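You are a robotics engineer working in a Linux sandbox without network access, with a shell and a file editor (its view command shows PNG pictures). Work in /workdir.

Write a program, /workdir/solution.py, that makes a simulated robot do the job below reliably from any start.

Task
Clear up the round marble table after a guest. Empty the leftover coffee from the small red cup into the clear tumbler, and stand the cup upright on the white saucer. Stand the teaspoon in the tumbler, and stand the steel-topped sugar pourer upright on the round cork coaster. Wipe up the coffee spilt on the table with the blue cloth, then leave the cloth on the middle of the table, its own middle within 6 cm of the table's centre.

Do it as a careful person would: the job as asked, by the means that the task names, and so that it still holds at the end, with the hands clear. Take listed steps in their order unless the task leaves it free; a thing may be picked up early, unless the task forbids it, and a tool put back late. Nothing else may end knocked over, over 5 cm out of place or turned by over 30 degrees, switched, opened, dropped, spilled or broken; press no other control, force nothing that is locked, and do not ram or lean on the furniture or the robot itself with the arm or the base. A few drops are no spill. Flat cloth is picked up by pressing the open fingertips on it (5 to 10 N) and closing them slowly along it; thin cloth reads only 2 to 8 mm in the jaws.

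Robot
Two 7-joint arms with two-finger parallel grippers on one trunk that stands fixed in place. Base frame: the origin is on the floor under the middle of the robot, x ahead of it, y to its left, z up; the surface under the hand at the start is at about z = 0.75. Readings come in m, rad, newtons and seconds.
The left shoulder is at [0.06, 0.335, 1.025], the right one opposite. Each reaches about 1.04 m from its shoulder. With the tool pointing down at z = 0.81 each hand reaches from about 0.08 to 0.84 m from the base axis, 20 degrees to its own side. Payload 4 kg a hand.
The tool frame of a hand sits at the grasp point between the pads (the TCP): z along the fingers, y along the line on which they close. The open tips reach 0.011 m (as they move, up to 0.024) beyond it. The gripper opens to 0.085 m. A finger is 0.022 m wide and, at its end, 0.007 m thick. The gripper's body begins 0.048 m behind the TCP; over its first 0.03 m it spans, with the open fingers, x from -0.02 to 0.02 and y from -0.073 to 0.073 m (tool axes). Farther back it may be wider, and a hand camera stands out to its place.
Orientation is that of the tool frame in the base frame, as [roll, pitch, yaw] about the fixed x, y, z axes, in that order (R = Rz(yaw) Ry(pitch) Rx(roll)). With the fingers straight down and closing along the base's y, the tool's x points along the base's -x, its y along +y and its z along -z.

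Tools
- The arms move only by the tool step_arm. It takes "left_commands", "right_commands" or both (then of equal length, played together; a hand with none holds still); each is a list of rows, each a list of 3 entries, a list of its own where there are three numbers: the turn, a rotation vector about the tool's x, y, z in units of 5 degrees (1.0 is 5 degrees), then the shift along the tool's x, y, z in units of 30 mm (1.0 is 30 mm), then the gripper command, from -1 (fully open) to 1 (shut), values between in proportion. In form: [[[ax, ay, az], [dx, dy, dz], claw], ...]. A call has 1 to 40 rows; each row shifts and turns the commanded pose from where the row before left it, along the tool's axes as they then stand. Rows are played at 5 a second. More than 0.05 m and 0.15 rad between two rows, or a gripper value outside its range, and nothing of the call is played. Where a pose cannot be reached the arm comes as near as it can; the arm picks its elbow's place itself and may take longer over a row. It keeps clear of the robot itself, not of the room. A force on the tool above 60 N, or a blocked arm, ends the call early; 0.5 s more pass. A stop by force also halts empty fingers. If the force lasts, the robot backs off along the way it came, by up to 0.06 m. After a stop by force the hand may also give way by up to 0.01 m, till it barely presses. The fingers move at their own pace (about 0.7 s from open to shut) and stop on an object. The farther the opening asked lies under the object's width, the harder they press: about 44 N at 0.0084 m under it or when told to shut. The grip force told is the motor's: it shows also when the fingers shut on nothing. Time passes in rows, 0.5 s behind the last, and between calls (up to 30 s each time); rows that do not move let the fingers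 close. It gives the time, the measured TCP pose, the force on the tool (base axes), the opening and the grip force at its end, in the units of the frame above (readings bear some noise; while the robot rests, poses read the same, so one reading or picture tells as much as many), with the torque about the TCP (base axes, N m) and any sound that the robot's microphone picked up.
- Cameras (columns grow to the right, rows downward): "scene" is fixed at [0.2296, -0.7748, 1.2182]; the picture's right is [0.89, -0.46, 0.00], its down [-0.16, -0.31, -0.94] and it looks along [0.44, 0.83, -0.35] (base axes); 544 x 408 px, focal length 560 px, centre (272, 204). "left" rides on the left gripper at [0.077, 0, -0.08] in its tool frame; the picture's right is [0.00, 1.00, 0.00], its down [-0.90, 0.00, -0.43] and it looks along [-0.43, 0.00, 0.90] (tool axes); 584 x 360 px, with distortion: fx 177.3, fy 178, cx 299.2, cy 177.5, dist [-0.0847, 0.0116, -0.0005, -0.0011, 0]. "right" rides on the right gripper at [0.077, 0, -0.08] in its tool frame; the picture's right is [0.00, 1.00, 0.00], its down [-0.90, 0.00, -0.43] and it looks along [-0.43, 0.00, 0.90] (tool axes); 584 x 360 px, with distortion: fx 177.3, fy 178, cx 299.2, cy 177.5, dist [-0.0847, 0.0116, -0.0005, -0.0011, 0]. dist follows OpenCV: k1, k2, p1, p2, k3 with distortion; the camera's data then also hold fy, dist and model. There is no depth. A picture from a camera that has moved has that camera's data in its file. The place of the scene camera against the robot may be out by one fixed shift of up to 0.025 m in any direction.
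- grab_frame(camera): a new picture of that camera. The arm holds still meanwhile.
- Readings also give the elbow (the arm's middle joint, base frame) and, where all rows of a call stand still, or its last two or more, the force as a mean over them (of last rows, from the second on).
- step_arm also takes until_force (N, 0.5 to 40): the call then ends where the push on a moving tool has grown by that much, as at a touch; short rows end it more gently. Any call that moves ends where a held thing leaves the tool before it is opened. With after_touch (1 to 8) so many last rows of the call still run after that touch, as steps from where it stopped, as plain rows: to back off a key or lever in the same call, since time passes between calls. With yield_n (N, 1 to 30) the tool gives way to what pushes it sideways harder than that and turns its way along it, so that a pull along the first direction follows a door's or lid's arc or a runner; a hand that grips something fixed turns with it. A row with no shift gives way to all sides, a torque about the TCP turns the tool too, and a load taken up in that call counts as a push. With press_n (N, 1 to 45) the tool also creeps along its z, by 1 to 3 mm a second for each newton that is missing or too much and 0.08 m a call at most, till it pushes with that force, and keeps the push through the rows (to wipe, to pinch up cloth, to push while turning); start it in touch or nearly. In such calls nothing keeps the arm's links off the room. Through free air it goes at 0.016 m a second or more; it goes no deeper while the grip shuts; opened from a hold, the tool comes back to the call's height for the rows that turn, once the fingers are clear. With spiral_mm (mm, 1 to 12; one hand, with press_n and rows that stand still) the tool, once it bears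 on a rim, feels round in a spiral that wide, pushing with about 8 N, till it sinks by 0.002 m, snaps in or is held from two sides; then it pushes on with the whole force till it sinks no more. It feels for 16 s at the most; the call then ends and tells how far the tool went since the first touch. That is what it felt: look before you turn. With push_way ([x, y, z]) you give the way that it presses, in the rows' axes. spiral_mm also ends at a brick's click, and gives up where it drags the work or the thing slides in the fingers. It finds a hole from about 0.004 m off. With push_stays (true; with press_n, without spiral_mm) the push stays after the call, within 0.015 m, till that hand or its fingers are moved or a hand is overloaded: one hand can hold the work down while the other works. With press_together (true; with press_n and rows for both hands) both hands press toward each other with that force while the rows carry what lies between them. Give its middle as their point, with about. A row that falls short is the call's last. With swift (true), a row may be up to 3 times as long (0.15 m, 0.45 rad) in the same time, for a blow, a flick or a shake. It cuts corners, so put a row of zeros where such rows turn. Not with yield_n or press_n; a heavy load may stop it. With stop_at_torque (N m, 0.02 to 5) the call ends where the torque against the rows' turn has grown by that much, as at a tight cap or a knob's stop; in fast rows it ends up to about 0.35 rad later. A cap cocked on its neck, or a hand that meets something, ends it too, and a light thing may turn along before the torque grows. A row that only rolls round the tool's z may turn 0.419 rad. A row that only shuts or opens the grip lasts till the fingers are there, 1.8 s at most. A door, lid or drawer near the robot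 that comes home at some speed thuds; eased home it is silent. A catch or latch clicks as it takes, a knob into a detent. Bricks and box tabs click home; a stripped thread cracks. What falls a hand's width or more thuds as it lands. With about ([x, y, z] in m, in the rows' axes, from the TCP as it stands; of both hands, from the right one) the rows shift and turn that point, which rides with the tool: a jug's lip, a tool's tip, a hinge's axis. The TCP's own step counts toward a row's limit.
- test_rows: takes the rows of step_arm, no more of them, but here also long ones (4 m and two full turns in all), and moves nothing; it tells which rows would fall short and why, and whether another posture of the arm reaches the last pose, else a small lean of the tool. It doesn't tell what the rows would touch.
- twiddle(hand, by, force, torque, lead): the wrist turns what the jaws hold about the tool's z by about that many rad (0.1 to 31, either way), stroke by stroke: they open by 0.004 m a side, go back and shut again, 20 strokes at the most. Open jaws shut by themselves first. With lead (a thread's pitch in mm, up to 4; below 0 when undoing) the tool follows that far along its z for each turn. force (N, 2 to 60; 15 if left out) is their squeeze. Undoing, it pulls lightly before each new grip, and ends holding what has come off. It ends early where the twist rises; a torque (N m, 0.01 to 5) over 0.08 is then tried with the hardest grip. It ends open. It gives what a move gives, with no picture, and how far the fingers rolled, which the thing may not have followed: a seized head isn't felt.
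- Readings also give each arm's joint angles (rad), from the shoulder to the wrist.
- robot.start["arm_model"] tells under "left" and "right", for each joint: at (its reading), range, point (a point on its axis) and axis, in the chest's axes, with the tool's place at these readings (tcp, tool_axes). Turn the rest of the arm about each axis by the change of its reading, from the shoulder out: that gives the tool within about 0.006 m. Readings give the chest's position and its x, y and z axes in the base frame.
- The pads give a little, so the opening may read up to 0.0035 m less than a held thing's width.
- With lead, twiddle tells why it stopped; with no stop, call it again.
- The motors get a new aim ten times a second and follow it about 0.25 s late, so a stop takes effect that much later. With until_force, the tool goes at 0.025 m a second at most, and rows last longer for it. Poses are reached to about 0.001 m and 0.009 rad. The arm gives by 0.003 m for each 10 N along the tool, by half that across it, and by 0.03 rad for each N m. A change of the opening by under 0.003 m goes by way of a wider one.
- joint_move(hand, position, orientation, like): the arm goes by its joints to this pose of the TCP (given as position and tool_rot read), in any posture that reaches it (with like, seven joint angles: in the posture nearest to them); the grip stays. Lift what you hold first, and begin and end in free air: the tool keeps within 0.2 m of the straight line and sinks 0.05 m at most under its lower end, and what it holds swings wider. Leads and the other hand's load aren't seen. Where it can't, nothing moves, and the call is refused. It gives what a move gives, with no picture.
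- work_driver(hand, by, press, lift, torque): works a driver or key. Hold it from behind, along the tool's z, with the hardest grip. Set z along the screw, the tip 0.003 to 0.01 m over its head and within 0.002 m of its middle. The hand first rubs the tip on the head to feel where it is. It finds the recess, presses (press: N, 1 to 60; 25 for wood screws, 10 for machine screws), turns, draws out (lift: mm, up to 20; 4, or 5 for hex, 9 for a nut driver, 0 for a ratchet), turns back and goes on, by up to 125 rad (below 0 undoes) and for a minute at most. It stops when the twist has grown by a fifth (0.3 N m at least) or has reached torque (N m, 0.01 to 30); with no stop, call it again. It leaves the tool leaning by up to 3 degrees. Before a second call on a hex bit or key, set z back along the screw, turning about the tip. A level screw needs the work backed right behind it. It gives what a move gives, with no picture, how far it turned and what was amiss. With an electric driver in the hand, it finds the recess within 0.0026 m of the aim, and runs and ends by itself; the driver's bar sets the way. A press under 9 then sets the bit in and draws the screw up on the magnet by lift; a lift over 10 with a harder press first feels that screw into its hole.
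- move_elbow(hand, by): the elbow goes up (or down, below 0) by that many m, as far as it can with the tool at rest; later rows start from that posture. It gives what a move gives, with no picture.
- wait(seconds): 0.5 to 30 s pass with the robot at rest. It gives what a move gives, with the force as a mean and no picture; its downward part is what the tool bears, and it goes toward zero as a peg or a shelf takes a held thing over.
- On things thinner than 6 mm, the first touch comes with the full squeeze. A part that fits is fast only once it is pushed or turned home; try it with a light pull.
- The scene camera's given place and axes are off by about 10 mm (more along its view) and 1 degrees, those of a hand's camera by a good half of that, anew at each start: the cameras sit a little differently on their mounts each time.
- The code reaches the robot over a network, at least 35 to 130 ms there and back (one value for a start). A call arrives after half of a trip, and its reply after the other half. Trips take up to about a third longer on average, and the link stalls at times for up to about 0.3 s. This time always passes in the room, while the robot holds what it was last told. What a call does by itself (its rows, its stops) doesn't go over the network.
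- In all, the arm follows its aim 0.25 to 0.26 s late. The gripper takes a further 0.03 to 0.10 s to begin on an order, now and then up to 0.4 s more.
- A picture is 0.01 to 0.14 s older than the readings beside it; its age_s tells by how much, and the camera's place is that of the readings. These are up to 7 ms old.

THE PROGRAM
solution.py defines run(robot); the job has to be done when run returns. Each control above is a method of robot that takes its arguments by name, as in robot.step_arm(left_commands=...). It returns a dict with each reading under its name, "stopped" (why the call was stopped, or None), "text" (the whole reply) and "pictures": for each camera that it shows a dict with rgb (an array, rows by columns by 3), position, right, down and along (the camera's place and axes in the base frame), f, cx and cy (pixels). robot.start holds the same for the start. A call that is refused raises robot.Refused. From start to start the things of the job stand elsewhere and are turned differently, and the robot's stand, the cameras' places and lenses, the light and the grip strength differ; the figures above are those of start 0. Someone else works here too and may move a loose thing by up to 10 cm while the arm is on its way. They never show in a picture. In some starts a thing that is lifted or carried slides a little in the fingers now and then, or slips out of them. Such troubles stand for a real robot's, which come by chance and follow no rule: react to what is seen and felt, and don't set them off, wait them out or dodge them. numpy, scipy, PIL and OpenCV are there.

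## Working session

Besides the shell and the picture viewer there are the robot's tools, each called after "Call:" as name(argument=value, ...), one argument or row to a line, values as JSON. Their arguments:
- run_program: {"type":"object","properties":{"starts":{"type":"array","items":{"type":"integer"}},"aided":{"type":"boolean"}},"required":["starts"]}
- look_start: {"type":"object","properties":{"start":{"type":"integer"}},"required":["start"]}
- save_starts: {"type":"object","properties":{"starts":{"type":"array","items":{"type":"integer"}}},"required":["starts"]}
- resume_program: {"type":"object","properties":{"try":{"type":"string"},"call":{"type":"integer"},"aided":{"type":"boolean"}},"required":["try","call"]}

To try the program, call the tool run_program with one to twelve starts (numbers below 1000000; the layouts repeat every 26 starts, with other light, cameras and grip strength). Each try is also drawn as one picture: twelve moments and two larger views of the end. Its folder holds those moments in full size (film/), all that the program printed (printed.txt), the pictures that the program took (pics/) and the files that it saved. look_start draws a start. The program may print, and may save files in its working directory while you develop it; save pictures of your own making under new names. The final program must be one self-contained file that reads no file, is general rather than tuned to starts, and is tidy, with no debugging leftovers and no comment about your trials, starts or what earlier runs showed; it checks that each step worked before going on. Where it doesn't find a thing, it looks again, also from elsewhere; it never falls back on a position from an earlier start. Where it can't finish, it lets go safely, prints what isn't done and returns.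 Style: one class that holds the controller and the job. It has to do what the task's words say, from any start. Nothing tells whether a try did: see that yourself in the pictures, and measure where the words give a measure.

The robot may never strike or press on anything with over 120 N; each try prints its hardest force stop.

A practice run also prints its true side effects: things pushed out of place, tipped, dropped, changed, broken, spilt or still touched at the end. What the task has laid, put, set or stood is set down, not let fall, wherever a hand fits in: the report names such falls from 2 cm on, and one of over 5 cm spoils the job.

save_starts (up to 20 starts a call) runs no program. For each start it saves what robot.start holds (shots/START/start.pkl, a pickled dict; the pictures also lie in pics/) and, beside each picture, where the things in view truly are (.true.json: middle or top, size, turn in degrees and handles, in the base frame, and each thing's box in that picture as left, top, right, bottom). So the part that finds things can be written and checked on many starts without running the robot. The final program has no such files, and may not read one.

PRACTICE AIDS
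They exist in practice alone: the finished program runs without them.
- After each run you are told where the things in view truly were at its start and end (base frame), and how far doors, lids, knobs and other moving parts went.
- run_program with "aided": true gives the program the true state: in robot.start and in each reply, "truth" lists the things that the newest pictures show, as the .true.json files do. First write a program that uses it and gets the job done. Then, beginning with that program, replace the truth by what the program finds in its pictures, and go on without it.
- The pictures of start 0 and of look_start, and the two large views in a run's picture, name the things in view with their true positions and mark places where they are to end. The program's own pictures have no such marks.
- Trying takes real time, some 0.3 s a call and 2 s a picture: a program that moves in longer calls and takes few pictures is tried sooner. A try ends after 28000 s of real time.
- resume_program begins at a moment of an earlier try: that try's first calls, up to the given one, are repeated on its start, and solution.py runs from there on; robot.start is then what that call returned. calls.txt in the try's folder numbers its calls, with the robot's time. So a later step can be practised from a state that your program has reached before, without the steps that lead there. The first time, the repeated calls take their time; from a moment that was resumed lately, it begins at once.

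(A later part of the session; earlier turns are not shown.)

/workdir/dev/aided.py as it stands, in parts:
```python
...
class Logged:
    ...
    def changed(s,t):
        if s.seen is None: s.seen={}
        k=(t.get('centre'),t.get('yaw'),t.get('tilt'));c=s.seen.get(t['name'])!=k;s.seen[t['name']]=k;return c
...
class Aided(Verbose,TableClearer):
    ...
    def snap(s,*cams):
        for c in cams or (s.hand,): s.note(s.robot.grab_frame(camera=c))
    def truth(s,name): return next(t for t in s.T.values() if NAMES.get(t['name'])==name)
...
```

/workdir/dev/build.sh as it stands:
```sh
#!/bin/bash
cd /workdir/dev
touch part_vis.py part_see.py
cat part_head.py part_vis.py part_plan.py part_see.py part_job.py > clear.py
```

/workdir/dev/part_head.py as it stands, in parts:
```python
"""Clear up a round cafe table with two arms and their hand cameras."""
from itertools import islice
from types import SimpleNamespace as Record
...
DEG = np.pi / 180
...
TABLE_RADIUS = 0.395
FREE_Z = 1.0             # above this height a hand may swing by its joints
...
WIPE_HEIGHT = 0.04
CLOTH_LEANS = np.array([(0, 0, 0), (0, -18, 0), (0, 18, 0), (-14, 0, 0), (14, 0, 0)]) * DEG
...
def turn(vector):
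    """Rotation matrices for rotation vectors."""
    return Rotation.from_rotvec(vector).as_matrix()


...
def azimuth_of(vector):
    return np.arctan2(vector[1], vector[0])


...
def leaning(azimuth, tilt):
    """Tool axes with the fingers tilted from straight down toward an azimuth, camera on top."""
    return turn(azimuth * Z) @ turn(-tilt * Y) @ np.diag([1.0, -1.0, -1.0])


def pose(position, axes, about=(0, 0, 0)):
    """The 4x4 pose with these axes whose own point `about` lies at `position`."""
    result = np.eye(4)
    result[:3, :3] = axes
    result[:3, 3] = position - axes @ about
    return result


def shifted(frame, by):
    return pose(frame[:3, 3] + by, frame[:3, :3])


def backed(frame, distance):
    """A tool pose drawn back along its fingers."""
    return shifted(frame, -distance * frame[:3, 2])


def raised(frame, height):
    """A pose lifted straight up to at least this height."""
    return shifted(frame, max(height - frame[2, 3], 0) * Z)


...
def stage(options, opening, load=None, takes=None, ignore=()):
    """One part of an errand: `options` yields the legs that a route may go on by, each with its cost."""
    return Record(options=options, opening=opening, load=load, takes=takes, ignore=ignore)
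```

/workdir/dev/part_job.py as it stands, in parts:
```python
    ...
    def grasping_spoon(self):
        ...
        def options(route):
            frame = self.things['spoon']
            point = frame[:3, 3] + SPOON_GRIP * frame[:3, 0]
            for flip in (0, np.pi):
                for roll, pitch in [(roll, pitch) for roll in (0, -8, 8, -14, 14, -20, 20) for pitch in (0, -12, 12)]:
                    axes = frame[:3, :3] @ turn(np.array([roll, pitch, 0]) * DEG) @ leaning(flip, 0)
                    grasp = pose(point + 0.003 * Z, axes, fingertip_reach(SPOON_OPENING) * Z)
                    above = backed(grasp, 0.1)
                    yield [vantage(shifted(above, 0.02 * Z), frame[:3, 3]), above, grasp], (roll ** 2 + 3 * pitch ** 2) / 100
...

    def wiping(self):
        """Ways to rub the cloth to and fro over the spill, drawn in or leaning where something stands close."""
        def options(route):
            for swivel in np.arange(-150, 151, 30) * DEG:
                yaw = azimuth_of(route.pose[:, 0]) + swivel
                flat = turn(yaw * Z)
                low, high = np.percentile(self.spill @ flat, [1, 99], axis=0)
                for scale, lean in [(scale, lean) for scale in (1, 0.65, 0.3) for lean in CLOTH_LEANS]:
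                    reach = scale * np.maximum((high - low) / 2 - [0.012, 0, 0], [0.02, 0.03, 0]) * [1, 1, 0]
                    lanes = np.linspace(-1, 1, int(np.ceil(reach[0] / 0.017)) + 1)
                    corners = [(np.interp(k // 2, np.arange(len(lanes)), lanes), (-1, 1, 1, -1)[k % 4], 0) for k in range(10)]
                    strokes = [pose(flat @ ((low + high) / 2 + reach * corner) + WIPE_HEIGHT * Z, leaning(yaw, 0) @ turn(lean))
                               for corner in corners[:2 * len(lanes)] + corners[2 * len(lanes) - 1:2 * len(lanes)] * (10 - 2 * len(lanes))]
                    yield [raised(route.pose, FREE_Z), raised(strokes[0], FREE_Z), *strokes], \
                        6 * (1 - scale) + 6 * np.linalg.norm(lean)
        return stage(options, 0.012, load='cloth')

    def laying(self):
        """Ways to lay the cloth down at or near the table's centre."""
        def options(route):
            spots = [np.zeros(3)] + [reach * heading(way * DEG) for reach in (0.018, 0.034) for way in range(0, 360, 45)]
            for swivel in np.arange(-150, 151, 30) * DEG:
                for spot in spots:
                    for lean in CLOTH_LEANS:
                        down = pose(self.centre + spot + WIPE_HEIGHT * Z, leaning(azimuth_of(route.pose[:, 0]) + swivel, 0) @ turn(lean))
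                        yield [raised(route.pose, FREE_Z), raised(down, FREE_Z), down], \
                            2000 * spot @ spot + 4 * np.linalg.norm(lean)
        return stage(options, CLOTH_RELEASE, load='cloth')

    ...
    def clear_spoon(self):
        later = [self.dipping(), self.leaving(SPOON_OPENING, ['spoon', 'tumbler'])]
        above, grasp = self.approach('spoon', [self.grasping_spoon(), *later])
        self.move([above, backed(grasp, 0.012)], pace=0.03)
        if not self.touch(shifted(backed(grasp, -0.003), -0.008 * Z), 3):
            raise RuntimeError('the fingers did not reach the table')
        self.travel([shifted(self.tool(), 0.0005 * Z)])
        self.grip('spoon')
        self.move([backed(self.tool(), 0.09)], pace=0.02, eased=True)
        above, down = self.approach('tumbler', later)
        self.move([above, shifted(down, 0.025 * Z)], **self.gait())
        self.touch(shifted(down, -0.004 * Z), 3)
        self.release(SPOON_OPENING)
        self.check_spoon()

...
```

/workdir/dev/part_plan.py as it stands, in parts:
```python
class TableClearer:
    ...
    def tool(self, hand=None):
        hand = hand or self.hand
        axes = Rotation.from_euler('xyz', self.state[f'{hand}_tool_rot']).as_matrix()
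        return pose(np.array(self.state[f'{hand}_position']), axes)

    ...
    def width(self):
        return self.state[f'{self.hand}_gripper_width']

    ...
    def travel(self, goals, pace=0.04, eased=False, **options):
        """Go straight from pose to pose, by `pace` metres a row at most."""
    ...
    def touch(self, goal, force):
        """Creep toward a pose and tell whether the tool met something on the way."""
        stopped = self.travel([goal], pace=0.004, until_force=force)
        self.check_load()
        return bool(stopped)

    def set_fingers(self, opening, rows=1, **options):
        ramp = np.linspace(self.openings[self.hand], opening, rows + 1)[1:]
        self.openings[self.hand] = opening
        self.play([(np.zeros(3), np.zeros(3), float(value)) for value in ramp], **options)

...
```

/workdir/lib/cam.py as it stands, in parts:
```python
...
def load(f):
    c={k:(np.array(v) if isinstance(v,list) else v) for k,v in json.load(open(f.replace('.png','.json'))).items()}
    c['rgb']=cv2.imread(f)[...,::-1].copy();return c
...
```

```bash
cd /workdir && cut -c1-260 runs/010_start5/log.txt | sed "s/'//g"
```

```text
    plan [grasping_round, tipping, righting, standing, leaving] right cost 8.41 entry cpu 7.0 [(104, 40), (-30, 72), (104, 40), (44, 40), (44, 40)]
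          room {} margin {}
1 joint_move left 0 swing<rest<use<begin {} t 15.1 p [0.2999, 0.4193, 1.0503] F [-0.4, -0.3, -0.4] w 0.0852 0.0 q [ 0.76 -0.88  0.78  2.26  0.41  1.    0.3 ]  
2 joint_move right 0 swing<begin<approach<pick_round {} t 19.2 p [0.5641, -0.309, 1.0003] F [0.3, 0.2, -0.1] w 0.085 0.0 q [-0.73  0.94 -1.02  1.15  0.07  1.51  1.72]  
3 step_arm right 1 play<set_fingers<approach<pick_round {} t 19.9 p [0.564, -0.3088, 1.0004] F [0.2, -0.6, -0.2] w 0.085 0.0 q [-0.73  0.94 -1.02  1.15  0.07  1.51  1.72]  
4 step_arm right 4 play<move<approach {} t 22.1 p [0.5633, -0.3077, 0.8668] F [-1.0, -0.5, 0.4] w 0.085 0.1 q [-0.73  1.1  -0.94  1.3   0.15  1.25  1.81]  
5 picture right snap<find<approach<pick_round [(cup, [0.548, -0.243, 0.778], -56.0, 0), (tumbler, [0.513, 0.018, 0.796], -85.0, 0), (saucer, [0.801, -0.217, 0.76], -104.0, 0), (teaspoon, [0.515, -0.073, 0.757], -10.0, 0), (pourer, [0.77, 0.341, 0.817
6 step_arm right 2 play<move<pick_round {} t 23.1 p [0.5579, -0.2801, 0.8308] F [0.2, 0.1, -0.1] w 0.085 0.0 q [-0.7   1.14 -0.92  1.38  0.16  1.13  1.8 ]  
7 step_arm right 14 play<touch<pick_round {until_force: 4} t 26.5 p [0.549, -0.246, 0.7874] F [-0.1, 0.0, -0.5] w 0.085 0.1 q [-0.65  1.19 -0.89  1.46  0.18  0.99  1.78]  
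8 picture right snap<grip<pick_round<clear_cup []
9 step_arm right 1 play<set_fingers<grip<grip {} t 29.0 p [0.5498, -0.2457, 0.7882] F [-0.3, -0.5, 2.0] w 0.0596 37.0 q [-0.65  1.18 -0.89  1.46  0.19  0.99  1.78]  
    plan [tipping, righting, standing, leaving] right cost 6.64 direct cpu 0.3 [(-30, 73), (104, 40), (44, 40), (44, 40)]
          room {tumbler: 14} margin {}
10 step_arm right 21 play<move<approach {} t 34.2 p [0.5356, -0.072, 0.9086] F [-0.1, -0.3, -0.8] w 0.0596 36.8 q [-0.38  0.96 -0.96  1.48  0.05  0.93  1.49]  
11 picture right snap<find<approach<pour [(cup, [0.538, -0.067, 0.898], -57.0, 0)]
12 step_arm right 5 play<move<pour {} t 35.8 p [0.5434, -0.0158, 0.9088] F [0.1, 0.3, -1.1] w 0.0596 36.4 q [-0.24  0.97 -0.94  1.42  0.05  0.9   1.41]  
13 step_arm right 10 play<move<pour {} t 38.4 p [0.5473, -0.0199, 0.8984] F [-0.2, -0.5, -0.8] w 0.0596 36.9 q [ 0.19  0.65 -0.54  1.6   0.43  0.69  1.04]  
14 step_arm right 32 play<move<pour {} t 45.4 p [0.5251, 0.0036, 0.9087] F [0.8, 0.3, -1.2] w 0.0586 34.5 q [1.24 0.98 0.14 1.58 1.24 1.3  0.15]  
15 wait right 0 pour<clear_cup {} t 47.5 p [0.5249, 0.0035, 0.9087] F [-0.3, 0.4, -1.5] w 0.0586 34.7 q [1.24 0.97 0.14 1.58 1.24 1.3  0.15]  
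16 step_arm right 18 play<move<pour {} t 51.6 p [0.5427, -0.0162, 0.9088] F [0.4, 0.2, -1.5] w 0.0586 33.8 q [-0.24  0.97 -0.93  1.41  0.04  0.91  1.42]  
17 picture right snap<cup_is_empty<pour<clear_cup [(cup, [0.546, -0.011, 0.899], -54.0, 2)]
    plan [standing, leaving] right cost 1.28 direct cpu 0.1 [(44, 40), (44, 40)]
          room {tumbler: 24} margin {}
18 step_arm right 18 play<move<approach {} t 56.0 p [0.7276, -0.2901, 0.857] F [-0.6, -0.3, -0.3] w 0.0586 33.7 q [-0.56  0.94 -0.67  1.51 -0.12  0.39  1.11]  
19 picture right snap<find<approach<stand_on [(cup, [0.733, -0.29, 0.848], -114.0, 1)]
20 step_arm right 6 play<move<set_down {} t 57.9 p [0.7986, -0.2181, 0.8569] F [0.3, 0.1, -1.2] w 0.0586 34.7 q [-0.3   1.01 -0.55  1.23 -0.11  0.49  0.96]  
21 picture right snap<set_down<stand_on<clear_cup [(cup, [0.805, -0.218, 0.848], -114.0, 2)]
22 step_arm right 5 play<move<set_down {} t 59.5 p [0.7983, -0.22, 0.8181] F [0.2, 0.0, -0.7] w 0.0586 33.7 q [-0.31  1.08 -0.56  1.24 -0.1   0.44  1.  ]  
23 step_arm right 11 play<touch<set_down {until_force: 3} t 61.9 p [0.8012, -0.2202, 0.7943] F [0.8, 0.1, 0.0] w 0.0586 34.1 q [-0.31  1.12 -0.56  1.24 -0.1   0.39  1.01] stopped in row 9 (right hand): the force on the tool changed by as muc 
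24 step_arm right 1 play<set_fingers<release<set_down {} t 63.0 p [0.8002, -0.2207, 0.7941] F [-0.6, 0.0, 0.2] w 0.0853 0.0 q [-0.31  1.12 -0.56  1.24 -0.1   0.39  1.02]  
25 step_arm right 9 play<move<release {} t 65.4 p [0.7544, -0.2642, 0.8714] F [0.5, -0.4, 0.2] w 0.0853 0.1 q [-0.46  0.94 -0.62  1.4  -0.11  0.45  1.03]  
26 picture right snap<check_seated<stand_on<clear_cup [(cup, [0.807, -0.22, 0.784], -114.0, 0)]
    seated {name: espresso cup, centre: [0.807, -0.22, 0.784], size: [0.084, 0.06, 0.056], yaw: -114.0, tilt: 0, foot_top_z: [0.756, 0.812], handles: [[0.792, -0.255, 0.793]]} [0.801, -0.217, 0.76]
    plan [grasping_spoon, dipping, leaving] right cost 7.60 direct cpu 1.2 [(80, 14), (105, 74), (105, 74)]
          room {tumbler: 11} margin {}
27 step_arm right 1 play<set_fingers<approach<clear_spoon {} t 68.0 p [0.7544, -0.2642, 0.8713] F [0.4, -0.7, -0.3] w 0.028 0.0 q [-0.46  0.94 -0.62  1.4  -0.11  0.45  1.03]  
28 step_arm right 16 play<move<approach {} t 71.9 p [0.5251, -0.1106, 0.8935] F [0.3, 1.0, 1.3] w 0.028 0.1 q [-0.26  0.78 -0.99  1.63  0.57  0.91  2.12]  
29 picture right snap<find<approach<clear_spoon []
30 step_arm right 5 play<move<clear_spoon {} t 73.5 p [0.49, -0.0772, 0.7858] F [0.2, 0.1, -0.8] w 0.028 0.0 q [-0.09  0.89 -0.8   1.8   0.73  0.6   1.93]  
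31 step_arm right 6 play<touch<clear_spoon {until_force: 3} t 74.9 p [0.4889, -0.0759, 0.7776] F [0.2, -0.4, 0.5] w 0.028 0.0 q [-0.08  0.9  -0.78  1.81  0.74  0.58  1.92] stopped in row 4 (right hand): the force on the tool changed by as muc 
32 step_arm right 1 play<clear_spoon {} t 75.7 p [0.4891, -0.0762, 0.7784] F [0.3, -0.4, 0.3] w 0.028 0.1 q [-0.08  0.9  -0.78  1.81  0.74  0.58  1.92]  
33 picture right snap<grip<clear_spoon []
34 step_arm right 1 play<set_fingers<grip<grip {} t 76.9 p [0.4899, -0.0758, 0.7817] F [-1.1, -0.7, 7.1] w 0.0 27.3 q [-0.09  0.89 -0.79  1.81  0.74  0.58  1.92]  
35 step_arm right 1 play<set_fingers<recover {} t 78.3 p [0.4897, -0.0759, 0.7819] F [0.0, 0.6, 0.6] w 0.0283 0.0 q [-0.09  0.89 -0.79  1.81  0.74  0.58  1.92]  
36 step_arm right 5 play<recover {} t 79.9 p [0.4859, -0.0947, 0.8573] F [-0.9, -0.4, -0.1] w 0.0283 0.0 q [-0.21  0.78 -0.94  1.78  0.62  0.76  2.01]  
37 step_arm right 4 play<look_over<recover {} t 81.2 p [0.4858, -0.0951, 0.999] F [0.2, 0.5, -0.9] w 0.0283 0.1 q [-0.3   0.62 -1.12  1.56  0.44  1.12  2.13]  
38 picture right snap<look_over<recover [(teaspoon, [0.516, -0.075, 0.757], -13.0, 18)]
39 picture scene snap<look_over<recover []
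    plan [grasping_spoon, dipping, leaving] right cost 7.27 direct cpu 1.2 [(77, 14), (105, 74), (105, 74)]
          room {tumbler: 11} margin {}
40 step_arm right 1 play<set_fingers<approach<clear_spoon {} t 83.4 p [0.4857, -0.0951, 0.9988] F [1.0, -0.2, 0.4] w 0.0283 0.1 q [-0.3   0.62 -1.12  1.56  0.44  1.12  2.13]  
41 step_arm right 3 play<move<approach {} t 84.7 p [0.5232, -0.1127, 0.8924] F [0.4, -0.1, 1.1] w 0.0283 0.0 q [-0.26  0.77 -0.97  1.65  0.57  0.88  2.08]  
42 picture right snap<find<approach<clear_spoon []
43 step_arm right 5 play<move<clear_spoon {} t 87.1 p [0.4922, -0.0797, 0.7867] F [-0.7, -0.7, 0.1] w 0.0283 0.2 q [-0.09  0.87 -0.78  1.81  0.73  0.58  1.87]  
44 step_arm right 6 play<touch<clear_spoon {until_force: 3} t 88.5 p [0.4933, -0.0767, 0.7776] F [0.5, 0.5, 0.3] w 0.0283 0.1 q [-0.07  0.89 -0.76  1.81  0.74  0.56  1.86] stopped in row 5 (right hand): the force on the tool changed by as muc 
45 step_arm right 1 play<clear_spoon {} t 90.1 p [0.4911, -0.0755, 0.7774] F [-0.2, -0.3, -0.2] w 0.0283 0.0 q [-0.06  0.89 -0.76  1.82  0.74  0.56  1.85]  
46 picture right snap<grip<clear_spoon []
47 step_arm right 1 play<set_fingers<grip<grip {} t 91.3 p [0.4914, -0.0758, 0.7777] F [0.5, -0.6, 0.3] w 0.0071 36.6 q [-0.07  0.89 -0.76  1.81  0.74  0.56  1.86]  
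48 step_arm right 8 play<move<clear_spoon {} t 93.5 p [0.4861, -0.0972, 0.8664] F [0.0, -0.2, -1.0] w 0.0071 37.5 q [-0.22  0.75 -0.94  1.79  0.61  0.76  1.97]  
    plan [dipping, leaving] right cost 2.29 direct cpu 0.1 [(105, 74), (105, 74)]
          room {} margin {}
49 step_arm right 15 play<move<approach {} t 97.2 p [0.4998, -0.0159, 0.9395] F [-0.2, -0.1, 0.0] w 0.0071 36.4 q [ 0.22  0.57 -0.65  1.6   0.51  0.88  1.05]  
50 picture right snap<find<approach<clear_spoon [(teaspoon, [0.516, -0.033, 0.919], -60.0, 18)]
51 step_arm right 20 play<move<clear_spoon {} t 101.8 p [0.5091, 0.0136, 0.8828] F [0.8, -0.2, -1.3] w 0.0071 37.1 q [-0.47  1.48 -1.23  1.52 -0.04  0.78  1.84]  
52 step_arm right 8 play<touch<clear_spoon {until_force: 3} t 104.0 p [0.5073, 0.0124, 0.856] F [-0.1, 0.3, 1.9] w 0.0071 36.7 q [-0.47  1.54 -1.21  1.5  -0.02  0.78  1.87]  
53 step_arm right 1 play<set_fingers<release<clear_spoon {} t 104.9 p [0.5082, 0.0119, 0.8548] F [-0.3, -0.7, 0.4] w 0.028 0.1 q [-0.46  1.53 -1.21  1.5  -0.02  0.78  1.86]  
54 step_arm right 9 play<move<release {} t 107.3 p [0.5325, -0.08, 0.8832] F [-0.8, -0.2, -0.4] w 0.028 0.0 q [-0.61  1.48 -1.21  1.42 -0.02  1.01  1.86]  
55 picture right snap<check_spoon<clear_spoon [(teaspoon, [0.507, 0.029, 0.818], -66.0, 54)]
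    spoon {name: teaspoon, centre: [0.507, 0.029, 0.818], size: [0.14, 0.029, 0.014], yaw: -66.0, tilt: 54, foot_top_z: [0.756, 0.879], handles: [[0.503, 0.04, 0.833]]} [0.513, 0.018, 0.796]
56 step_arm right 3 play<check_spoon<clear_spoon {} t 108.7 p [0.5306, -0.0806, 1.0004] F [-0.1, 0.5, 0.3] w 0.028 0.1 q [-0.63  1.29 -1.31  1.43 -0.1   1.08  1.73]  
57 picture right snap<check_spoon<clear_spoon []
    plan [grasping_round, standing, leaving] left cost 1.94 entry cpu 2.5 [(0, 40), (0, 40), (0, 40)]
          room {} margin {}
58 joint_move right 0 swing<rest<use<begin {} t 117.9 p [0.3004, -0.4203, 1.0501] F [-0.7, -0.4, 0.1] w 0.028 0.0 q [ 0.77 -0.89  0.79  2.26  0.41  1.    0.3 ]  
59 joint_move left 0 swing<begin<approach<pick_round {} t 122.0 p [0.7025, 0.3412, 0.9998] F [-0.1, 0.0, 0.7] w 0.0852 0.1 q [-0.04  0.44 -0.01  1.7  -0.05  0.3   0.07]  
60 step_arm left 1 play<set_fingers<approach<pick_round {} t 122.7 p [0.7023, 0.3411, 1.0] F [0.6, 0.4, 0.3] w 0.0852 0.0 q [-0.04  0.44 -0.01  1.7  -0.05  0.3   0.07]  
61 step_arm left 2 play<move<approach {} t 123.7 p [0.7018, 0.3402, 0.9312] F [0.4, 0.1, -0.1] w 0.0852 0.1 q [-0.04  0.54 -0.03  1.8  -0.05  0.11  0.08]  
62 picture left snap<find<approach<pick_round []
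63 step_arm left 2 play<move<pick_round {} t 124.7 p [0.7316, 0.3422, 0.8987] F [0.2, 0.1, 0.2] w 0.0852 0.1 q [-0.05  0.65 -0.03  1.72 -0.05  0.08  0.08]  
64 step_arm left 14 play<touch<pick_round {until_force: 4} t 128.1 p [0.7683, 0.3395, 0.8559] F [-0.2, -0.9, 0.2] w 0.0852 0.0 q [-0.02  0.78 -0.01  1.61 -0.06  0.05  0.07]  
65 picture left snap<grip<pick_round<clear_pourer []
66 step_arm left 1 play<set_fingers<grip<grip {} t 129.9 p [0.768, 0.3394, 0.8562] F [0.0, 1.9, 0.0] w 0.0591 36.4 q [-0.02  0.78 -0.    1.62 -0.06  0.05  0.06]  
    plan [standing, leaving] left cost 0.72 direct cpu 0.1 [(1, 40), (1, 40)]
          room {} margin {}
67 step_arm left 10 play<move<approach {} t 132.7 p [0.7067, 0.2463, 0.9226] F [0.0, -0.1, -3.6] w 0.0591 36.5 q [ 0.36  0.58  0.26  1.77 -0.08  0.12 -0.13]  
68 picture left snap<find<approach<stand_on [(pourer, [0.709, 0.247, 0.884], -176.0, 0)]
69 step_arm left 7 play<move<set_down {} t 134.7 p [0.8419, 0.2473, 0.9216] F [0.3, -0.1, -4.9] w 0.0591 36.6 q [ 0.24  0.84  0.2   1.23 -0.09  0.39 -0.1 ]  
70 picture left snap<set_down<stand_on<clear_pourer [(pourer, [0.844, 0.248, 0.883], -176.0, 0)]
71 step_arm left 5 play<move<set_down {} t 136.5 p [0.8394, 0.2442, 0.8834] F [-0.3, 0.3, -4.2] w 0.0591 36.9 q [ 0.25  0.88  0.19  1.28 -0.1   0.3  -0.1 ]  
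72 step_arm left 11 play<touch<set_down {until_force: 3} t 138.6 p [0.8408, 0.2445, 0.862] F [-0.7, -0.5, -2.7] w 0.0591 36.3 q [ 0.24  0.91  0.18  1.29 -0.1   0.26 -0.1 ] stopped in row 8 (left hand): the force on the tool changed by as much 
73 step_arm left 1 play<set_fingers<release<set_down {} t 139.7 p [0.8409, 0.2445, 0.8622] F [-0.1, -1.1, -0.4] w 0.0855 0.0 q [ 0.24  0.91  0.18  1.29 -0.1   0.26 -0.1 ]  
74 step_arm left 9 play<move<release {} t 142.1 p [0.7754, 0.2443, 0.9379] F [-0.6, 0.6, -0.2] w 0.0855 0.1 q [ 0.3   0.68  0.22  1.5  -0.08  0.28 -0.12]  
75 picture left snap<check_seated<stand_on<clear_pourer [(pourer, [0.843, 0.245, 0.823], -176.0, 0)]
    seated {name: sugar pourer, centre: [0.843, 0.245, 0.823], size: [0.068, 0.068, 0.135], yaw: -176.0, tilt: 0, foot_top_z: [0.756, 0.891]} [0.843, 0.247, 0.753]
    plan [grasping_cloth, wiping, laying] left cost 6.52 direct cpu 9.1 [(-42, 0), (-72, 0), (-42, 0)]
          room {} margin {}
76 step_arm left 1 play<set_fingers<approach<clear_spill {} t 152.1 p [0.7756, 0.2443, 0.9379] F [-0.7, -0.4, -1.3] w 0.0855 0.1 q [ 0.3   0.68  0.22  1.5  -0.08  0.28 -0.12]  
77 step_arm left 8 play<move<approach {} t 154.3 p [0.4734, 0.1983, 0.9394] F [-0.1, 0.2, 0.0] w 0.0855 0.2 q [ 0.24  0.4  -0.1   1.72  0.05  1.02  0.38]  
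78 picture left snap<find<approach<clear_spill []
79 step_arm left 5 play<move<clear_spill {} t 155.9 p [0.4764, 0.1985, 0.7959] F [0.4, 0.8, 0.0] w 0.0855 0.0 q [ 0.25  0.65 -0.08  1.86  0.08  0.64  0.35]  
80 step_arm left 11 play<touch<clear_spill {until_force: 4} t 158.4 p [0.4746, 0.1967, 0.7684] F [0.0, 1.0, 3.6] w 0.0855 0.3 q [ 0.26  0.7  -0.08  1.89  0.09  0.55  0.35] stopped in row 10 (left hand): the force on the tool changed by as muc 
81 step_arm left 3 play<set_fingers<clear_spill {press_n: 7} t 159.6 p [0.4747, 0.1966, 0.7672] F [-1.4, 0.8, 6.3] w 0.0855 0.7 q [ 0.26  0.71 -0.08  1.89  0.09  0.55  0.35]  
82 step_arm left 12 play<set_fingers<grip<grip {press_n: 7} t 164.8 p [0.4751, 0.1955, 0.782] F [-0.4, -0.6, 7.8] w 0.0121 31.8 q [ 0.26  0.67 -0.08  1.89  0.09  0.57  0.34]  
    plan [wiping, laying] left cost 6.19 direct cpu 3.1 [(-72, 0), (-42, 0)]
          room {tumbler: 24} margin {}
83 step_arm left 17 play<move<clear_spill {} t 172.1 p [0.3541, 0.0114, 0.8088] F [-0.4, 0.0, -0.1] w 0.0111 27.4 q [ 0.64  0.64 -0.26  1.87  0.23  0.67  0.23]  
84 step_arm left 11 play<touch<clear_spill {until_force: 4} t 173.7 p [0.356, 0.0131, 0.7945] F [-0.1, 0.1, 2.0] w 0.0111 26.7 q [ 0.65  0.67 -0.24  1.87  0.25  0.64  0.22] stopped in row 5 (left hand): the force on the tool changed by as much 
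85 step_arm left 14 play<clear_spill {press_n: 6} t 177.0 p [0.3673, -0.0106, 0.7877] F [2.7, 0.8, 5.3] w 0.0111 27.3 q [ 0.68  0.71 -0.23  1.8   0.26  0.65  0.2 ]  
    plan [laying] left cost 0.97 direct cpu 1.0 [(-42, 0)]
          room {} margin {}
86 step_arm left 19 play<move<clear_spill {} t 182.7 p [0.6505, 0.0519, 0.8113] F [-0.7, 0.1, -0.7] w 0.0111 27.0 q [ 0.39  1.04 -0.12  0.91  0.12  1.2   0.24]  
87 step_arm left 8 play<touch<clear_spill {until_force: 2.5} t 184.6 p [0.6521, 0.0492, 0.7914] F [0.6, 0.6, 3.2] w 0.0111 27.5 q [ 0.4   1.07 -0.12  0.92  0.12  1.16  0.22] stopped in row 7 (left hand): the force on the tool changed by as much 
88 step_arm left 5 play<set_fingers<release<clear_spill {} t 186.8 p [0.6516, 0.0498, 0.791] F [0.6, 0.4, 0.4] w 0.0611 0.0 q [ 0.4   1.08 -0.12  0.92  0.12  1.16  0.23]  
89 step_arm left 9 play<move<release {} t 189.2 p [0.6514, 0.0494, 0.8914] F [-0.1, -0.2, 0.3] w 0.0611 0.1 q [ 0.4   0.98 -0.13  0.79  0.11  1.38  0.24]  
90 step_arm left 3 play<move<check_wiped {} t 190.3 p [0.6506, 0.0488, 0.9996] F [0.0, 0.4, -1.0] w 0.0611 0.1 q [ 0.42  0.96 -0.12  0.48  0.1   1.71  0.26]  
91 picture left snap<check_wiped<clear_spill [(cloth, [0.65, 0.049, 0.774], None, None)]
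92 picture scene snap<check_wiped<clear_spill []
    cloth {name: microfibre cloth, centre: [0.65, 0.049, 0.774], corners: [[0.751, 0.038, 0.755], [0.634, 0.138, 0.754], [0.554, 0.047, 0.755], [0.693, -0.048, 0.753]], top_z: 0.811} [0.653 0.05  0.75 ]
93 joint_move left 0 swing<rest {} t 195.9 p [0.2997, 0.4199, 1.0497] F [-0.1, 0.0, 0.0] w 0.0611 0.0 q [ 0.76 -0.89  0.78  2.27  0.41  1.    0.3 ]  
```

View /workdir/runs/010_start5/film.png

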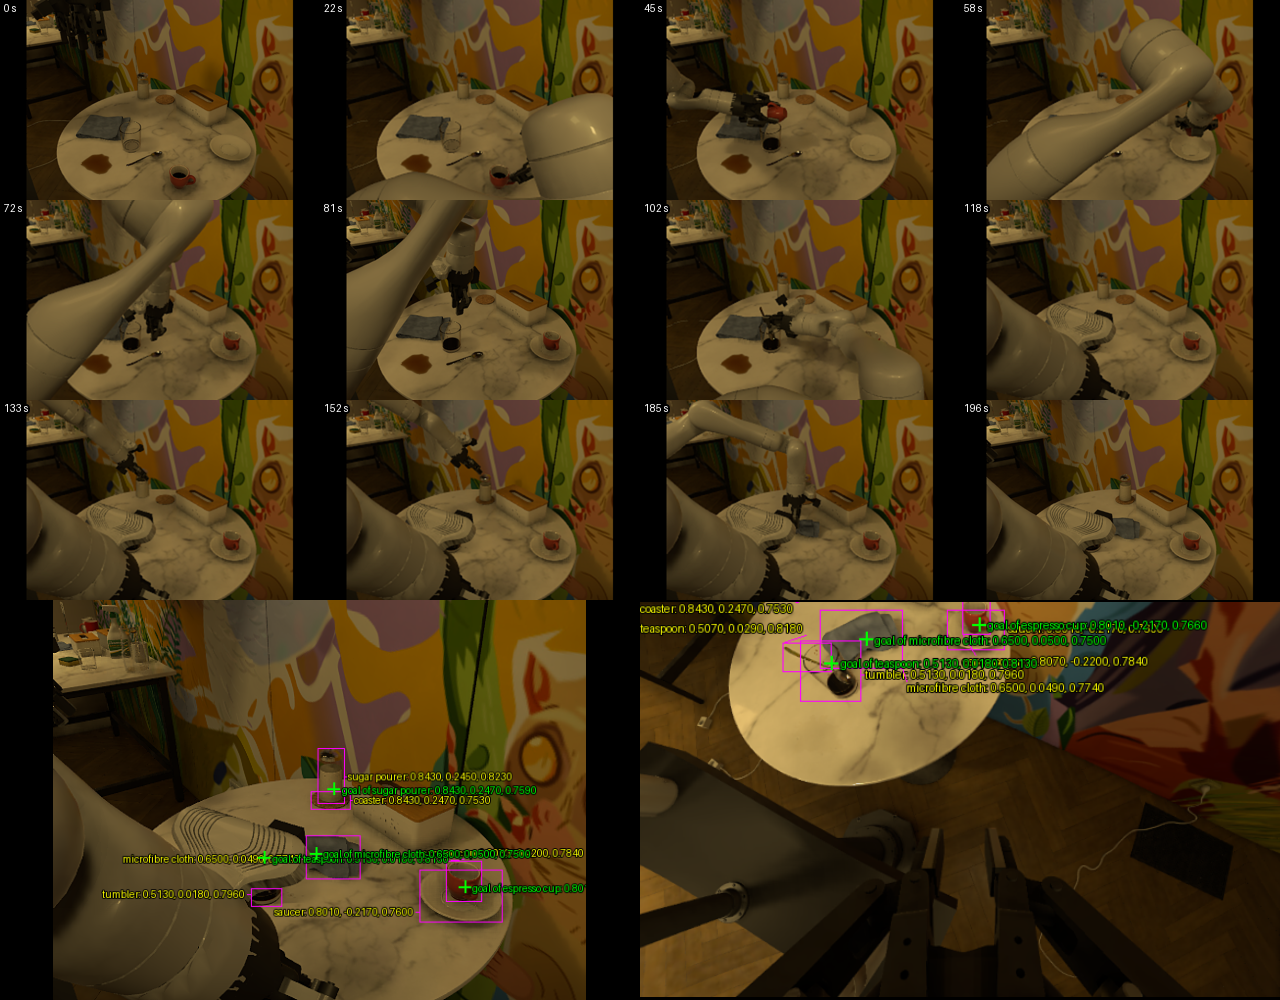

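```bash
cd /workdir && cat > tools/log.sh <<'E'
#!/bin/bash
# usage: log.sh run pattern
grep -E "$2" /workdir/runs/$1/log.txt | sed "s/'//g; s/ q \[[^]]*\]//; s/step_arm //; s/play<//; s/ {}//; s/: the force on the tool changed.*/ TOUCH/" | cut -c1-${3:-200}
E
chmod +x tools/log.sh; tools/log.sh 010_start9 "clear_spoon|recover|grip<grip|dipping|move<approach" | head -40; for s in 0 4 9; do tools/log.sh 010_start$s "press_n: 6|press_n': 6|touch<clear_spill"; done; for s in 0 4 5 9; do tools/log.sh 010_start$s "picture" 400 | grep -o "(cup[^)]*)" | tr '\n' ' '; echo; done
```

```text
4 right 4 move<approach t 23.7 p [0.6678, -0.0056, 0.8656] F [-1.0, -1.0, -0.7] w 0.0851 0.2  
9 right 1 set_fingers<grip<grip t 30.1 p [0.7094, -0.0549, 0.7904] F [0.3, 2.2, 2.0] w 0.0609 20.3  
10 right 26 move<approach t 36.2 p [0.5178, -0.1567, 0.9093] F [0.5, -0.2, -1.3] w 0.0609 20.2  
18 right 10 move<approach t 57.1 p [0.7399, -0.2193, 0.9082] F [-0.1, 0.7, -0.7] w 0.0609 19.6  
    plan [grasping_spoon, dipping, leaving] right cost 2.02 direct cpu 1.3 [(-99, 0), (-60, 73), (-60, 73)]
27 right 1 set_fingers<approach<clear_spoon t 70.2 p [0.8026, -0.2143, 0.873] F [-0.5, 0.1, 0.2] w 0.0279 0.1  
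28 right 14 move<approach t 73.5 p [0.4941, -0.1631, 0.8957] F [-1.1, -0.6, 0.6] w 0.0279 0.1  
29 picture right snap<find<approach<clear_spoon []
30 right 5 move<clear_spoon t 75.4 p [0.4879, -0.203, 0.7887] F [0.1, -0.6, 0.1] w 0.0279 0.0  
31 right 6 touch<clear_spoon {until_force: 3} t 77.1 p [0.489, -0.2025, 0.7739] F [-0.7, -0.4, 0.5] w 0.0279 0.0 stopped in row 6 (right hand) TOUCH
32 right 1 clear_spoon t 77.9 p [0.489, -0.2025, 0.7739] F [0.8, 0.4, -0.5] w 0.0279 0.0  
33 picture right snap<grip<clear_spoon []
34 right 1 set_fingers<grip<grip t 79.2 p [0.4889, -0.2023, 0.7744] F [-0.6, 0.9, 1.1] w 0.0084 21.0  
35 right 8 move<clear_spoon t 81.4 p [0.4883, -0.2025, 0.8643] F [0.3, 0.4, -0.8] w 0.0 16.8  
36 right 1 set_fingers<recover t 82.6 p [0.4884, -0.2024, 0.8644] F [0.6, 1.0, 0.6] w 0.0278 0.2  
37 right 5 recover t 84.2 p [0.4893, -0.2032, 0.9449] F [0.2, -0.5, 0.2] w 0.0278 0.0  
38 right 2 look_over<recover t 85.2 p [0.4891, -0.2033, 0.9981] F [-1.3, -0.1, -0.5] w 0.0278 0.0  
39 picture right snap<look_over<recover [(teaspoon, [0.497, -0.248, 0.758], 36.0, 176)]
40 picture scene snap<look_over<recover []
    plan [grasping_spoon, dipping, leaving] right cost 1.78 direct cpu 1.4 [(-144, 0), (-60, 73), (-60, 73)]
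41 right 1 set_fingers<approach<clear_spoon t 87.7 p [0.4889, -0.2032, 0.9984] F [1.2, -0.2, 0.3] w 0.0278 0.1  
42 right 6 move<approach t 89.4 p [0.5107, -0.2376, 0.8969] F [-0.7, -0.1, 0.9] w 0.0278 0.0  
43 picture right snap<find<approach<clear_spoon []
44 right 5 move<clear_spoon t 91.1 p [0.4771, -0.2634, 0.7877] F [0.2, -0.4, -0.2] w 0.0278 0.0  
45 right 6 touch<clear_spoon {until_force: 3} t 92.9 p [0.4773, -0.2622, 0.7738] F [-0.9, 0.6, 0.2] w 0.0278 0.0 stopped in row 6 (right hand) TOUCH
46 right 1 clear_spoon t 93.7 p [0.4774, -0.2622, 0.7738] F [0.4, 0.0, 0.1] w 0.0278 0.1  
47 picture right snap<grip<clear_spoon []
48 right 1 set_fingers<grip<grip t 95.0 p [0.4773, -0.262, 0.7743] F [-0.2, -0.2, 0.0] w 0.0071 21.3  
49 right 8 move<clear_spoon t 97.2 p [0.4775, -0.2624, 0.864] F [0.3, -0.4, -0.3] w 0.0071 21.0  
    plan [dipping, leaving] right cost 1.21 direct cpu 0.1 [(-60, 73), (-60, 73)]
50 right 22 move<approach t 102.3 p [0.5879, -0.0969, 0.9369] F [0.3, -0.6, -0.1] w 0.0071 20.7  
51 picture right snap<find<approach<clear_spoon [(teaspoon, [0.576, -0.076, 0.921], 120.0, 177)]
52 right 20 move<clear_spoon t 107.0 p [0.6011, -0.1208, 0.8825] F [0.5, 0.9, -0.7] w 0.0071 20.6  
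53 right 8 touch<clear_spoon {until_force: 3} t 109.4 p [0.6026, -0.121, 0.858] F [1.1, -0.1, 1.0] w 0.0071 20.3 stopped in row 8 (right hand) TOUCH
54 right 1 set_fingers<release<clear_spoon t 110.6 p [0.6026, -0.121, 0.858] F [-0.3, 0.4, 0.2] w 0.0284 0.0  
56 picture right snap<check_spoon<clear_spoon [(teaspoon, [0.608, -0.132, 0.816], 120.0, 133)]
57 right 3 check_spoon<clear_spoon t 114.5 p [0.5543, -0.038, 1.0013] F [-0.1, 0.1, -0.1] w 0.0284 0.0  
58 picture right snap<check_spoon<clear_spoon []
62 left 2 move<approach t 130.6 p [0.6492, 0.2395, 0.9327] F [-1.0, -0.3, 0.3] w 0.0851 0.1  
67 left 1 set_fingers<grip<grip t 137.1 p [0.7077, 0.2152, 0.8564] F [-0.2, -1.7, -0.2] w 0.0587 20.3  
67 left 11 touch<clear_spill {until_force: 4} t 152.9 p [0.4261, 0.1965, 0.7684] F [0.0, -0.1, 2.4] w 0.0852 0.4 stopped in row 9 (left hand) TOUCH
71 left 11 touch<clear_spill {until_force: 4} t 169.2 p [0.2673, 0.0259, 0.7901] F [0.5, 0.5, 2.4] w 0.0099 39.2 stopped in row 7 (left hand) TOUCH
72 left 40 clear_spill {press_n: 6} t 177.8 p [0.3054, -0.0402, 0.7873] F [1.3, 0.6, 5.6] w 0.0099 39.6  
73 left 3 clear_spill {press_n: 6} t 179.0 p [0.2953, -0.0439, 0.7875] F [1.9, 0.3, 5.6] w 0.0099 39.9  
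75 left 8 touch<clear_spill {until_force: 2.5} t 187.0 p [0.6029, 0.0503, 0.7893] F [-0.2, 0.1, 1.5] w 0.0099 39.6 stopped in row 8 (left hand) TOUCH
69 left 11 touch<clear_spill {until_force: 4} t 157.2 p [0.4264, 0.1984, 0.768] F [-0.4, 0.4, 4.0] w 0.0852 0.7 stopped in row 10 (left hand) TOUCH
73 left 11 touch<clear_spill {until_force: 4} t 172.9 p [0.2689, 0.0259, 0.7896] F [0.2, -0.4, 1.8] w 0.0115 17.6 stopped in row 7 (left hand) TOUCH
74 left 40 clear_spill {press_n: 6} t 181.4 p [0.3041, -0.0409, 0.7862] F [3.2, 0.7, 4.1] w 0.0115 17.3  
75 left 3 clear_spill {press_n: 6} t 182.6 p [0.2934, -0.044, 0.7857] F [2.7, -0.1, 6.5] w 0.0115 17.2  
77 left 8 touch<clear_spill {until_force: 2.5} t 190.3 p [0.6212, 0.0494, 0.7896] F [-0.4, -0.2, 0.8] w 0.0115 17.4 stopped in row 8 (left hand) TOUCH
81 left 10 touch<clear_spill {until_force: 4} t 166.9 p [0.5258, 0.1972, 0.7684] F [-0.4, -0.5, 2.1] w 0.0851 0.1 stopped in row 9 (left hand) TOUCH
85 left 11 touch<clear_spill {until_force: 4} t 182.5 p [0.3692, 0.0273, 0.79] F [0.3, -0.5, 2.6] w 0.0113 20.1 stopped in row 7 (left hand) TOUCH
86 left 40 clear_spill {press_n: 6} t 191.1 p [0.4033, -0.0402, 0.7872] F [2.9, -0.3, 5.6] w 0.0113 19.5  
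87 left 3 clear_spill {press_n: 6} t 192.3 p [0.3925, -0.0443, 0.7873] F [2.2, -0.6, 6.0] w 0.0113 19.2  
89 left 8 touch<clear_spill {until_force: 2.5} t 200.1 p [0.7017, 0.0498, 0.79] F [0.8, 0.1, 2.6] w 0.0113 18.9 stopped in row 8 (left hand) TOUCH
(cup, [0.608, -0.295, 0.778], 150.0, 0) (cup, [0.586, -0.201, 0.902], -110.0, 3) (cup, [0.623, -0.161, 0.9], -110.0, 3) (cup, [0.672, -0.314, 0.949], -130.0, 3) (cup, [0.77, -0.2, 0.95], -130.0, 3) (cup, [0.77, -0.199, 0.784], -129.0, 0) 
(cup, [0.56, -0.219, 0.778], 151.0, 0) (cup, [0.41, 0.027, 0.901], 176.0, 2) (cup, [0.507, 0.058, 0.908], 176.0, 3) (cup, [0.536, -0.099, 0.955], 156.0, 3) (cup, [0.74, -0.185, 0.955], 156.0, 3) (cup, [0.74, -0.185, 0.784], 156.0, 0) 
(cup, [0.548, -0.243, 0.778], -56.0, 0) (cup, [0.538, -0.067, 0.898], -57.0, 0) (cup, [0.546, -0.011, 0.899], -54.0, 2) (cup, [0.733, -0.29, 0.848], -114.0, 1) (cup, [0.805, -0.218, 0.848], -114.0, 2) (cup, [0.807, -0.22, 0.784], -114.0, 0) 
(cup, [0.711, -0.058, 0.778], -83.0, 0) (cup, [0.525, -0.16, 0.897], -8.0, 1) (cup, [0.598, -0.165, 0.899], -8.0, 1) (cup, [0.745, -0.225, 0.896], -27.0, 1) (cup, [0.871, -0.216, 0.897], -28.0, 0) (cup, [0.871, -0.214, 0.784], -28.0, 0) 
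```

```bash
cd /workdir && sed -n 30,40p runs/010_start9/calls.txt | cut -c1-200; cat > solution.py <<'E'
import sys;sys.path.insert(0,'/workdir/dev')
from aided import *
import pickle
def run(robot):
    st=pickle.load(open('/workdir/shots/9/start.pkl','rb'))
    robot.start['arm_model']=st['arm_model']
    j=Aided(robot);j.hand='right';j.openings['right']=0
    for k in range(9):
        j.travel([backed(j.tool(),0.01)],pace=0.02);j.snap()
        t=j.truth('spoon');print(k,j.tool()[2,3],j.width(),j.state['right_gripper_force'],t['centre'],t['yaw'],t['tilt'],j.state['stopped'])
E
```

```text
30 75.4 s step_arm
31 77.1 s step_arm
32 77.9 s step_arm
33 78.0 s grab_frame
34 79.2 s step_arm
35 81.4 s step_arm
36 82.6 s step_arm
37 84.2 s step_arm
38 85.2 s step_arm
39 85.3 s grab_frame
40 85.4 s grab_frame
```

Call:
resume_program(
  try="010_start9",
  call=34,
  aided=true,
)

```text
start 9: the program ran to its end; ended at 87 s after 18 calls; force stops 0; side effects: none; picture: runs/011_start9/film.png
truly, at the start (base frame, m): espresso cup middle [0.711, -0.058, 0.778], turned -83.0 degrees; tumbler middle [0.601, -0.119, 0.796], turned -112.0 degrees; saucer middle [0.869, -0.21, 0.76], turned -7.0 degrees; teaspoon middle [0.492, -0.179, 0.757], turned 81.0 degrees; sugar pourer middle [0.711, 0.213, 0.817], turned 70.0 degrees; coaster middle [0.803, 0.321, 0.753], turned -91.0 degrees; microfibre cloth middle [0.526, 0.197, 0.757]; round marble table top [0.703, 0.05, 0.75], turned -90.0 degrees
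truly, at the end (base frame, m): espresso cup middle [0.872, -0.214, 0.784], turned -27.0 degrees; tumbler middle [0.601, -0.119, 0.796], turned -112.0 degrees; saucer middle [0.869, -0.21, 0.76], turned -7.0 degrees; teaspoon middle [0.513, -0.242, 0.758], turned 64.0 degrees; sugar pourer middle [0.711, 0.213, 0.817], turned 70.0 degrees; coaster middle [0.803, 0.321, 0.753], turned -91.0 degrees; microfibre cloth middle [0.526, 0.197, 0.757]; round marble table top [0.703, 0.05, 0.75], turned -90.0 degrees
0 0.7847 0.008 20.8 [0.492, -0.179, 0.767] 82.0 0 None
1 0.7937 0.008 20.7 [0.492, -0.179, 0.777] 82.0 0 None
2 0.804 0.008 21.0 [0.492, -0.179, 0.787] 82.0 0 None
3 0.8142 0.008 20.6 [0.492, -0.179, 0.797] 82.0 0 None
4 0.8244 0.008 20.8 [0.492, -0.179, 0.807] 82.0 0 None
5 0.8345 0.008 20.9 [0.492, -0.18, 0.817] 82.0 0 None
6 0.8443 0.008 21.2 [0.492, -0.18, 0.827] 82.0 0 None
7 0.8547 0.0005 1.6 [0.502, -0.242, 0.757] 73.0 174 None
8 0.8591 0.0 15.5 [0.513, -0.242, 0.758] 64.0 176 stopped in row 1 (right hand): the held thing left the tool; the commanded pose is now the measured one
```

```bash
cd /workdir && python3 - <<'E'
p='/workdir/dev/part_job.py';s=open(p).read()
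a=s.index("    def wiping(self):");b=s.index("    def laying(self):")
s=s[:a]+'''    def wiping(self):
        """Ways to set the cloth down beside the spill and rub it broadside to and fro over it."""
        def options(route):
            for swivel in np.arange(-150, 151, 30) * DEG:
                yaw = azimuth_of(route.pose[:, 0]) + swivel
                flat = turn(yaw * Z)
                low, high = np.percentile(self.spill @ flat, [1, 99], axis=0)
                lane, reach, _ = np.maximum((high - low) / 2 - [0.03, 0.005, 0], [0.012, 0.04, 0])
                track = np.array([(0, reach + 0.055, 0), (0, -reach, 0), (lane, reach, 0), (lane / 2, -reach, 0),
                                  (-lane, reach, 0), (-lane, -reach, 0)])
                for way, aside in product((1, -1), (0, -0.02, 0.02, -0.04, 0.04)):
                    points = ((low + high) / 2 + way * track + aside * X) @ flat.T
                    if np.linalg.norm(points - self.centre, axis=1).max() > TABLE_RADIUS - 0.03:
                        continue
                    for lean in CLOTH_LEANS[:3]:
                        strokes = [pose(point + WIPE_HEIGHT * Z, leaning(yaw, 0) @ turn(lean)) for point in points]
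                        yield [raised(route.pose, FREE_Z), raised(strokes[0], FREE_Z), *strokes], \\
                            2000 * aside ** 2 + 6 * np.linalg.norm(lean)
        return stage(options, 0.012, load='cloth')

'''+s[b:]
s=s.replace("""        if not self.touch(shifted(backed(grasp, -0.003), -0.008 * Z), 3):
            raise RuntimeError('the fingers did not reach the table')
        self.travel([shifted(self.tool(), 0.0005 * Z)])
""","""        if not self.touch(shifted(backed(grasp, -0.003), -0.008 * Z), 3):
            raise RuntimeError('the fingers did not reach the table')
        if abs(grasp[2, 1]) > 0.05:
            # Leaning fingers rise from the table as they near each other.
            self.set_fingers(0.014)
            self.touch(shifted(self.tool(), -0.007 * Z), 3)
        self.travel([shifted(self.tool(), 0.0003 * Z)])
""")
s=s.replace("for roll, pitch in [(roll, pitch) for roll in (0, -8, 8, -14, 14, -20, 20) for pitch in (0, -12, 12)]:","for roll, pitch in product((0, -8, 8, -14, 14, -20, 20), (0, -12, 12)):")
open(p,'w').write(s)
p='/workdir/dev/part_head.py';s=open(p).read()
s=s.replace("import islice","import islice, product")
open(p,'w').write(s)
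E
dev/build.sh
cat > dev/data.py <<'E'
"""Dev only: load saved pictures with truth."""
import pickle,glob,sys,numpy as np
sys.path.insert(0,'/workdir/dev')
NAMES={'espresso cup':'cup','tumbler':'tumbler','saucer':'saucer','teaspoon':'spoon','sugar pourer':'pourer','coaster':'coaster','microfibre cloth':'cloth','round marble table':'table'}
SURVEYS=[1,2,3,5,6,7,8,9,10,11,12]
def survey(s):
    sh=pickle.load(open(f'/workdir/runs/009_start{s}/shots.pkl','rb'));T={}
    for c,g,st in sh:
        for t in g['truth']:
            if t['name'] in NAMES: T[NAMES[t['name']]]=t
    return [(c,g['pictures'][c],st) for c,g,st in sh if c!='scene'],T
E
cat > /tmp/t1.py <<'E'
import sys;sys.path.insert(0,'/workdir/dev')
from data import *
import cv2
ims=[]
for s in (1,2,3,5,6,7):
    V,T=survey(s)
    ims.append(np.hstack([V[0][1]['rgb'],V[2][1]['rgb'],V[7][1]['rgb']]))
cv2.imwrite('/workdir/view/a.png',cv2.resize(np.vstack(ims)[...,::-1],None,fx=.8,fy=.8,interpolation=cv2.INTER_AREA))
print({k:v for k,v in V[0][1].items() if k!='rgb'})
E
python3 /tmp/t1.py
```

```text
{'position': array([0.3368, 0.2015, 1.2465]), 'right': array([-3.e-04,  1.e+00, -1.e-03]), 'down': array([9.018e-01, 7.000e-04, 4.322e-01]), 'along': array([ 4.322e-01, -9.000e-04, -9.018e-01]), 'f': 177.3, 'cx': 299.2, 'cy': 177.5, 'fy': 178.0, 'dist': array([-0.0847,  0.0116, -0.0005, -0.0011,  0.    ]), 'model': 'radial', 'age_s': 0.044}
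```

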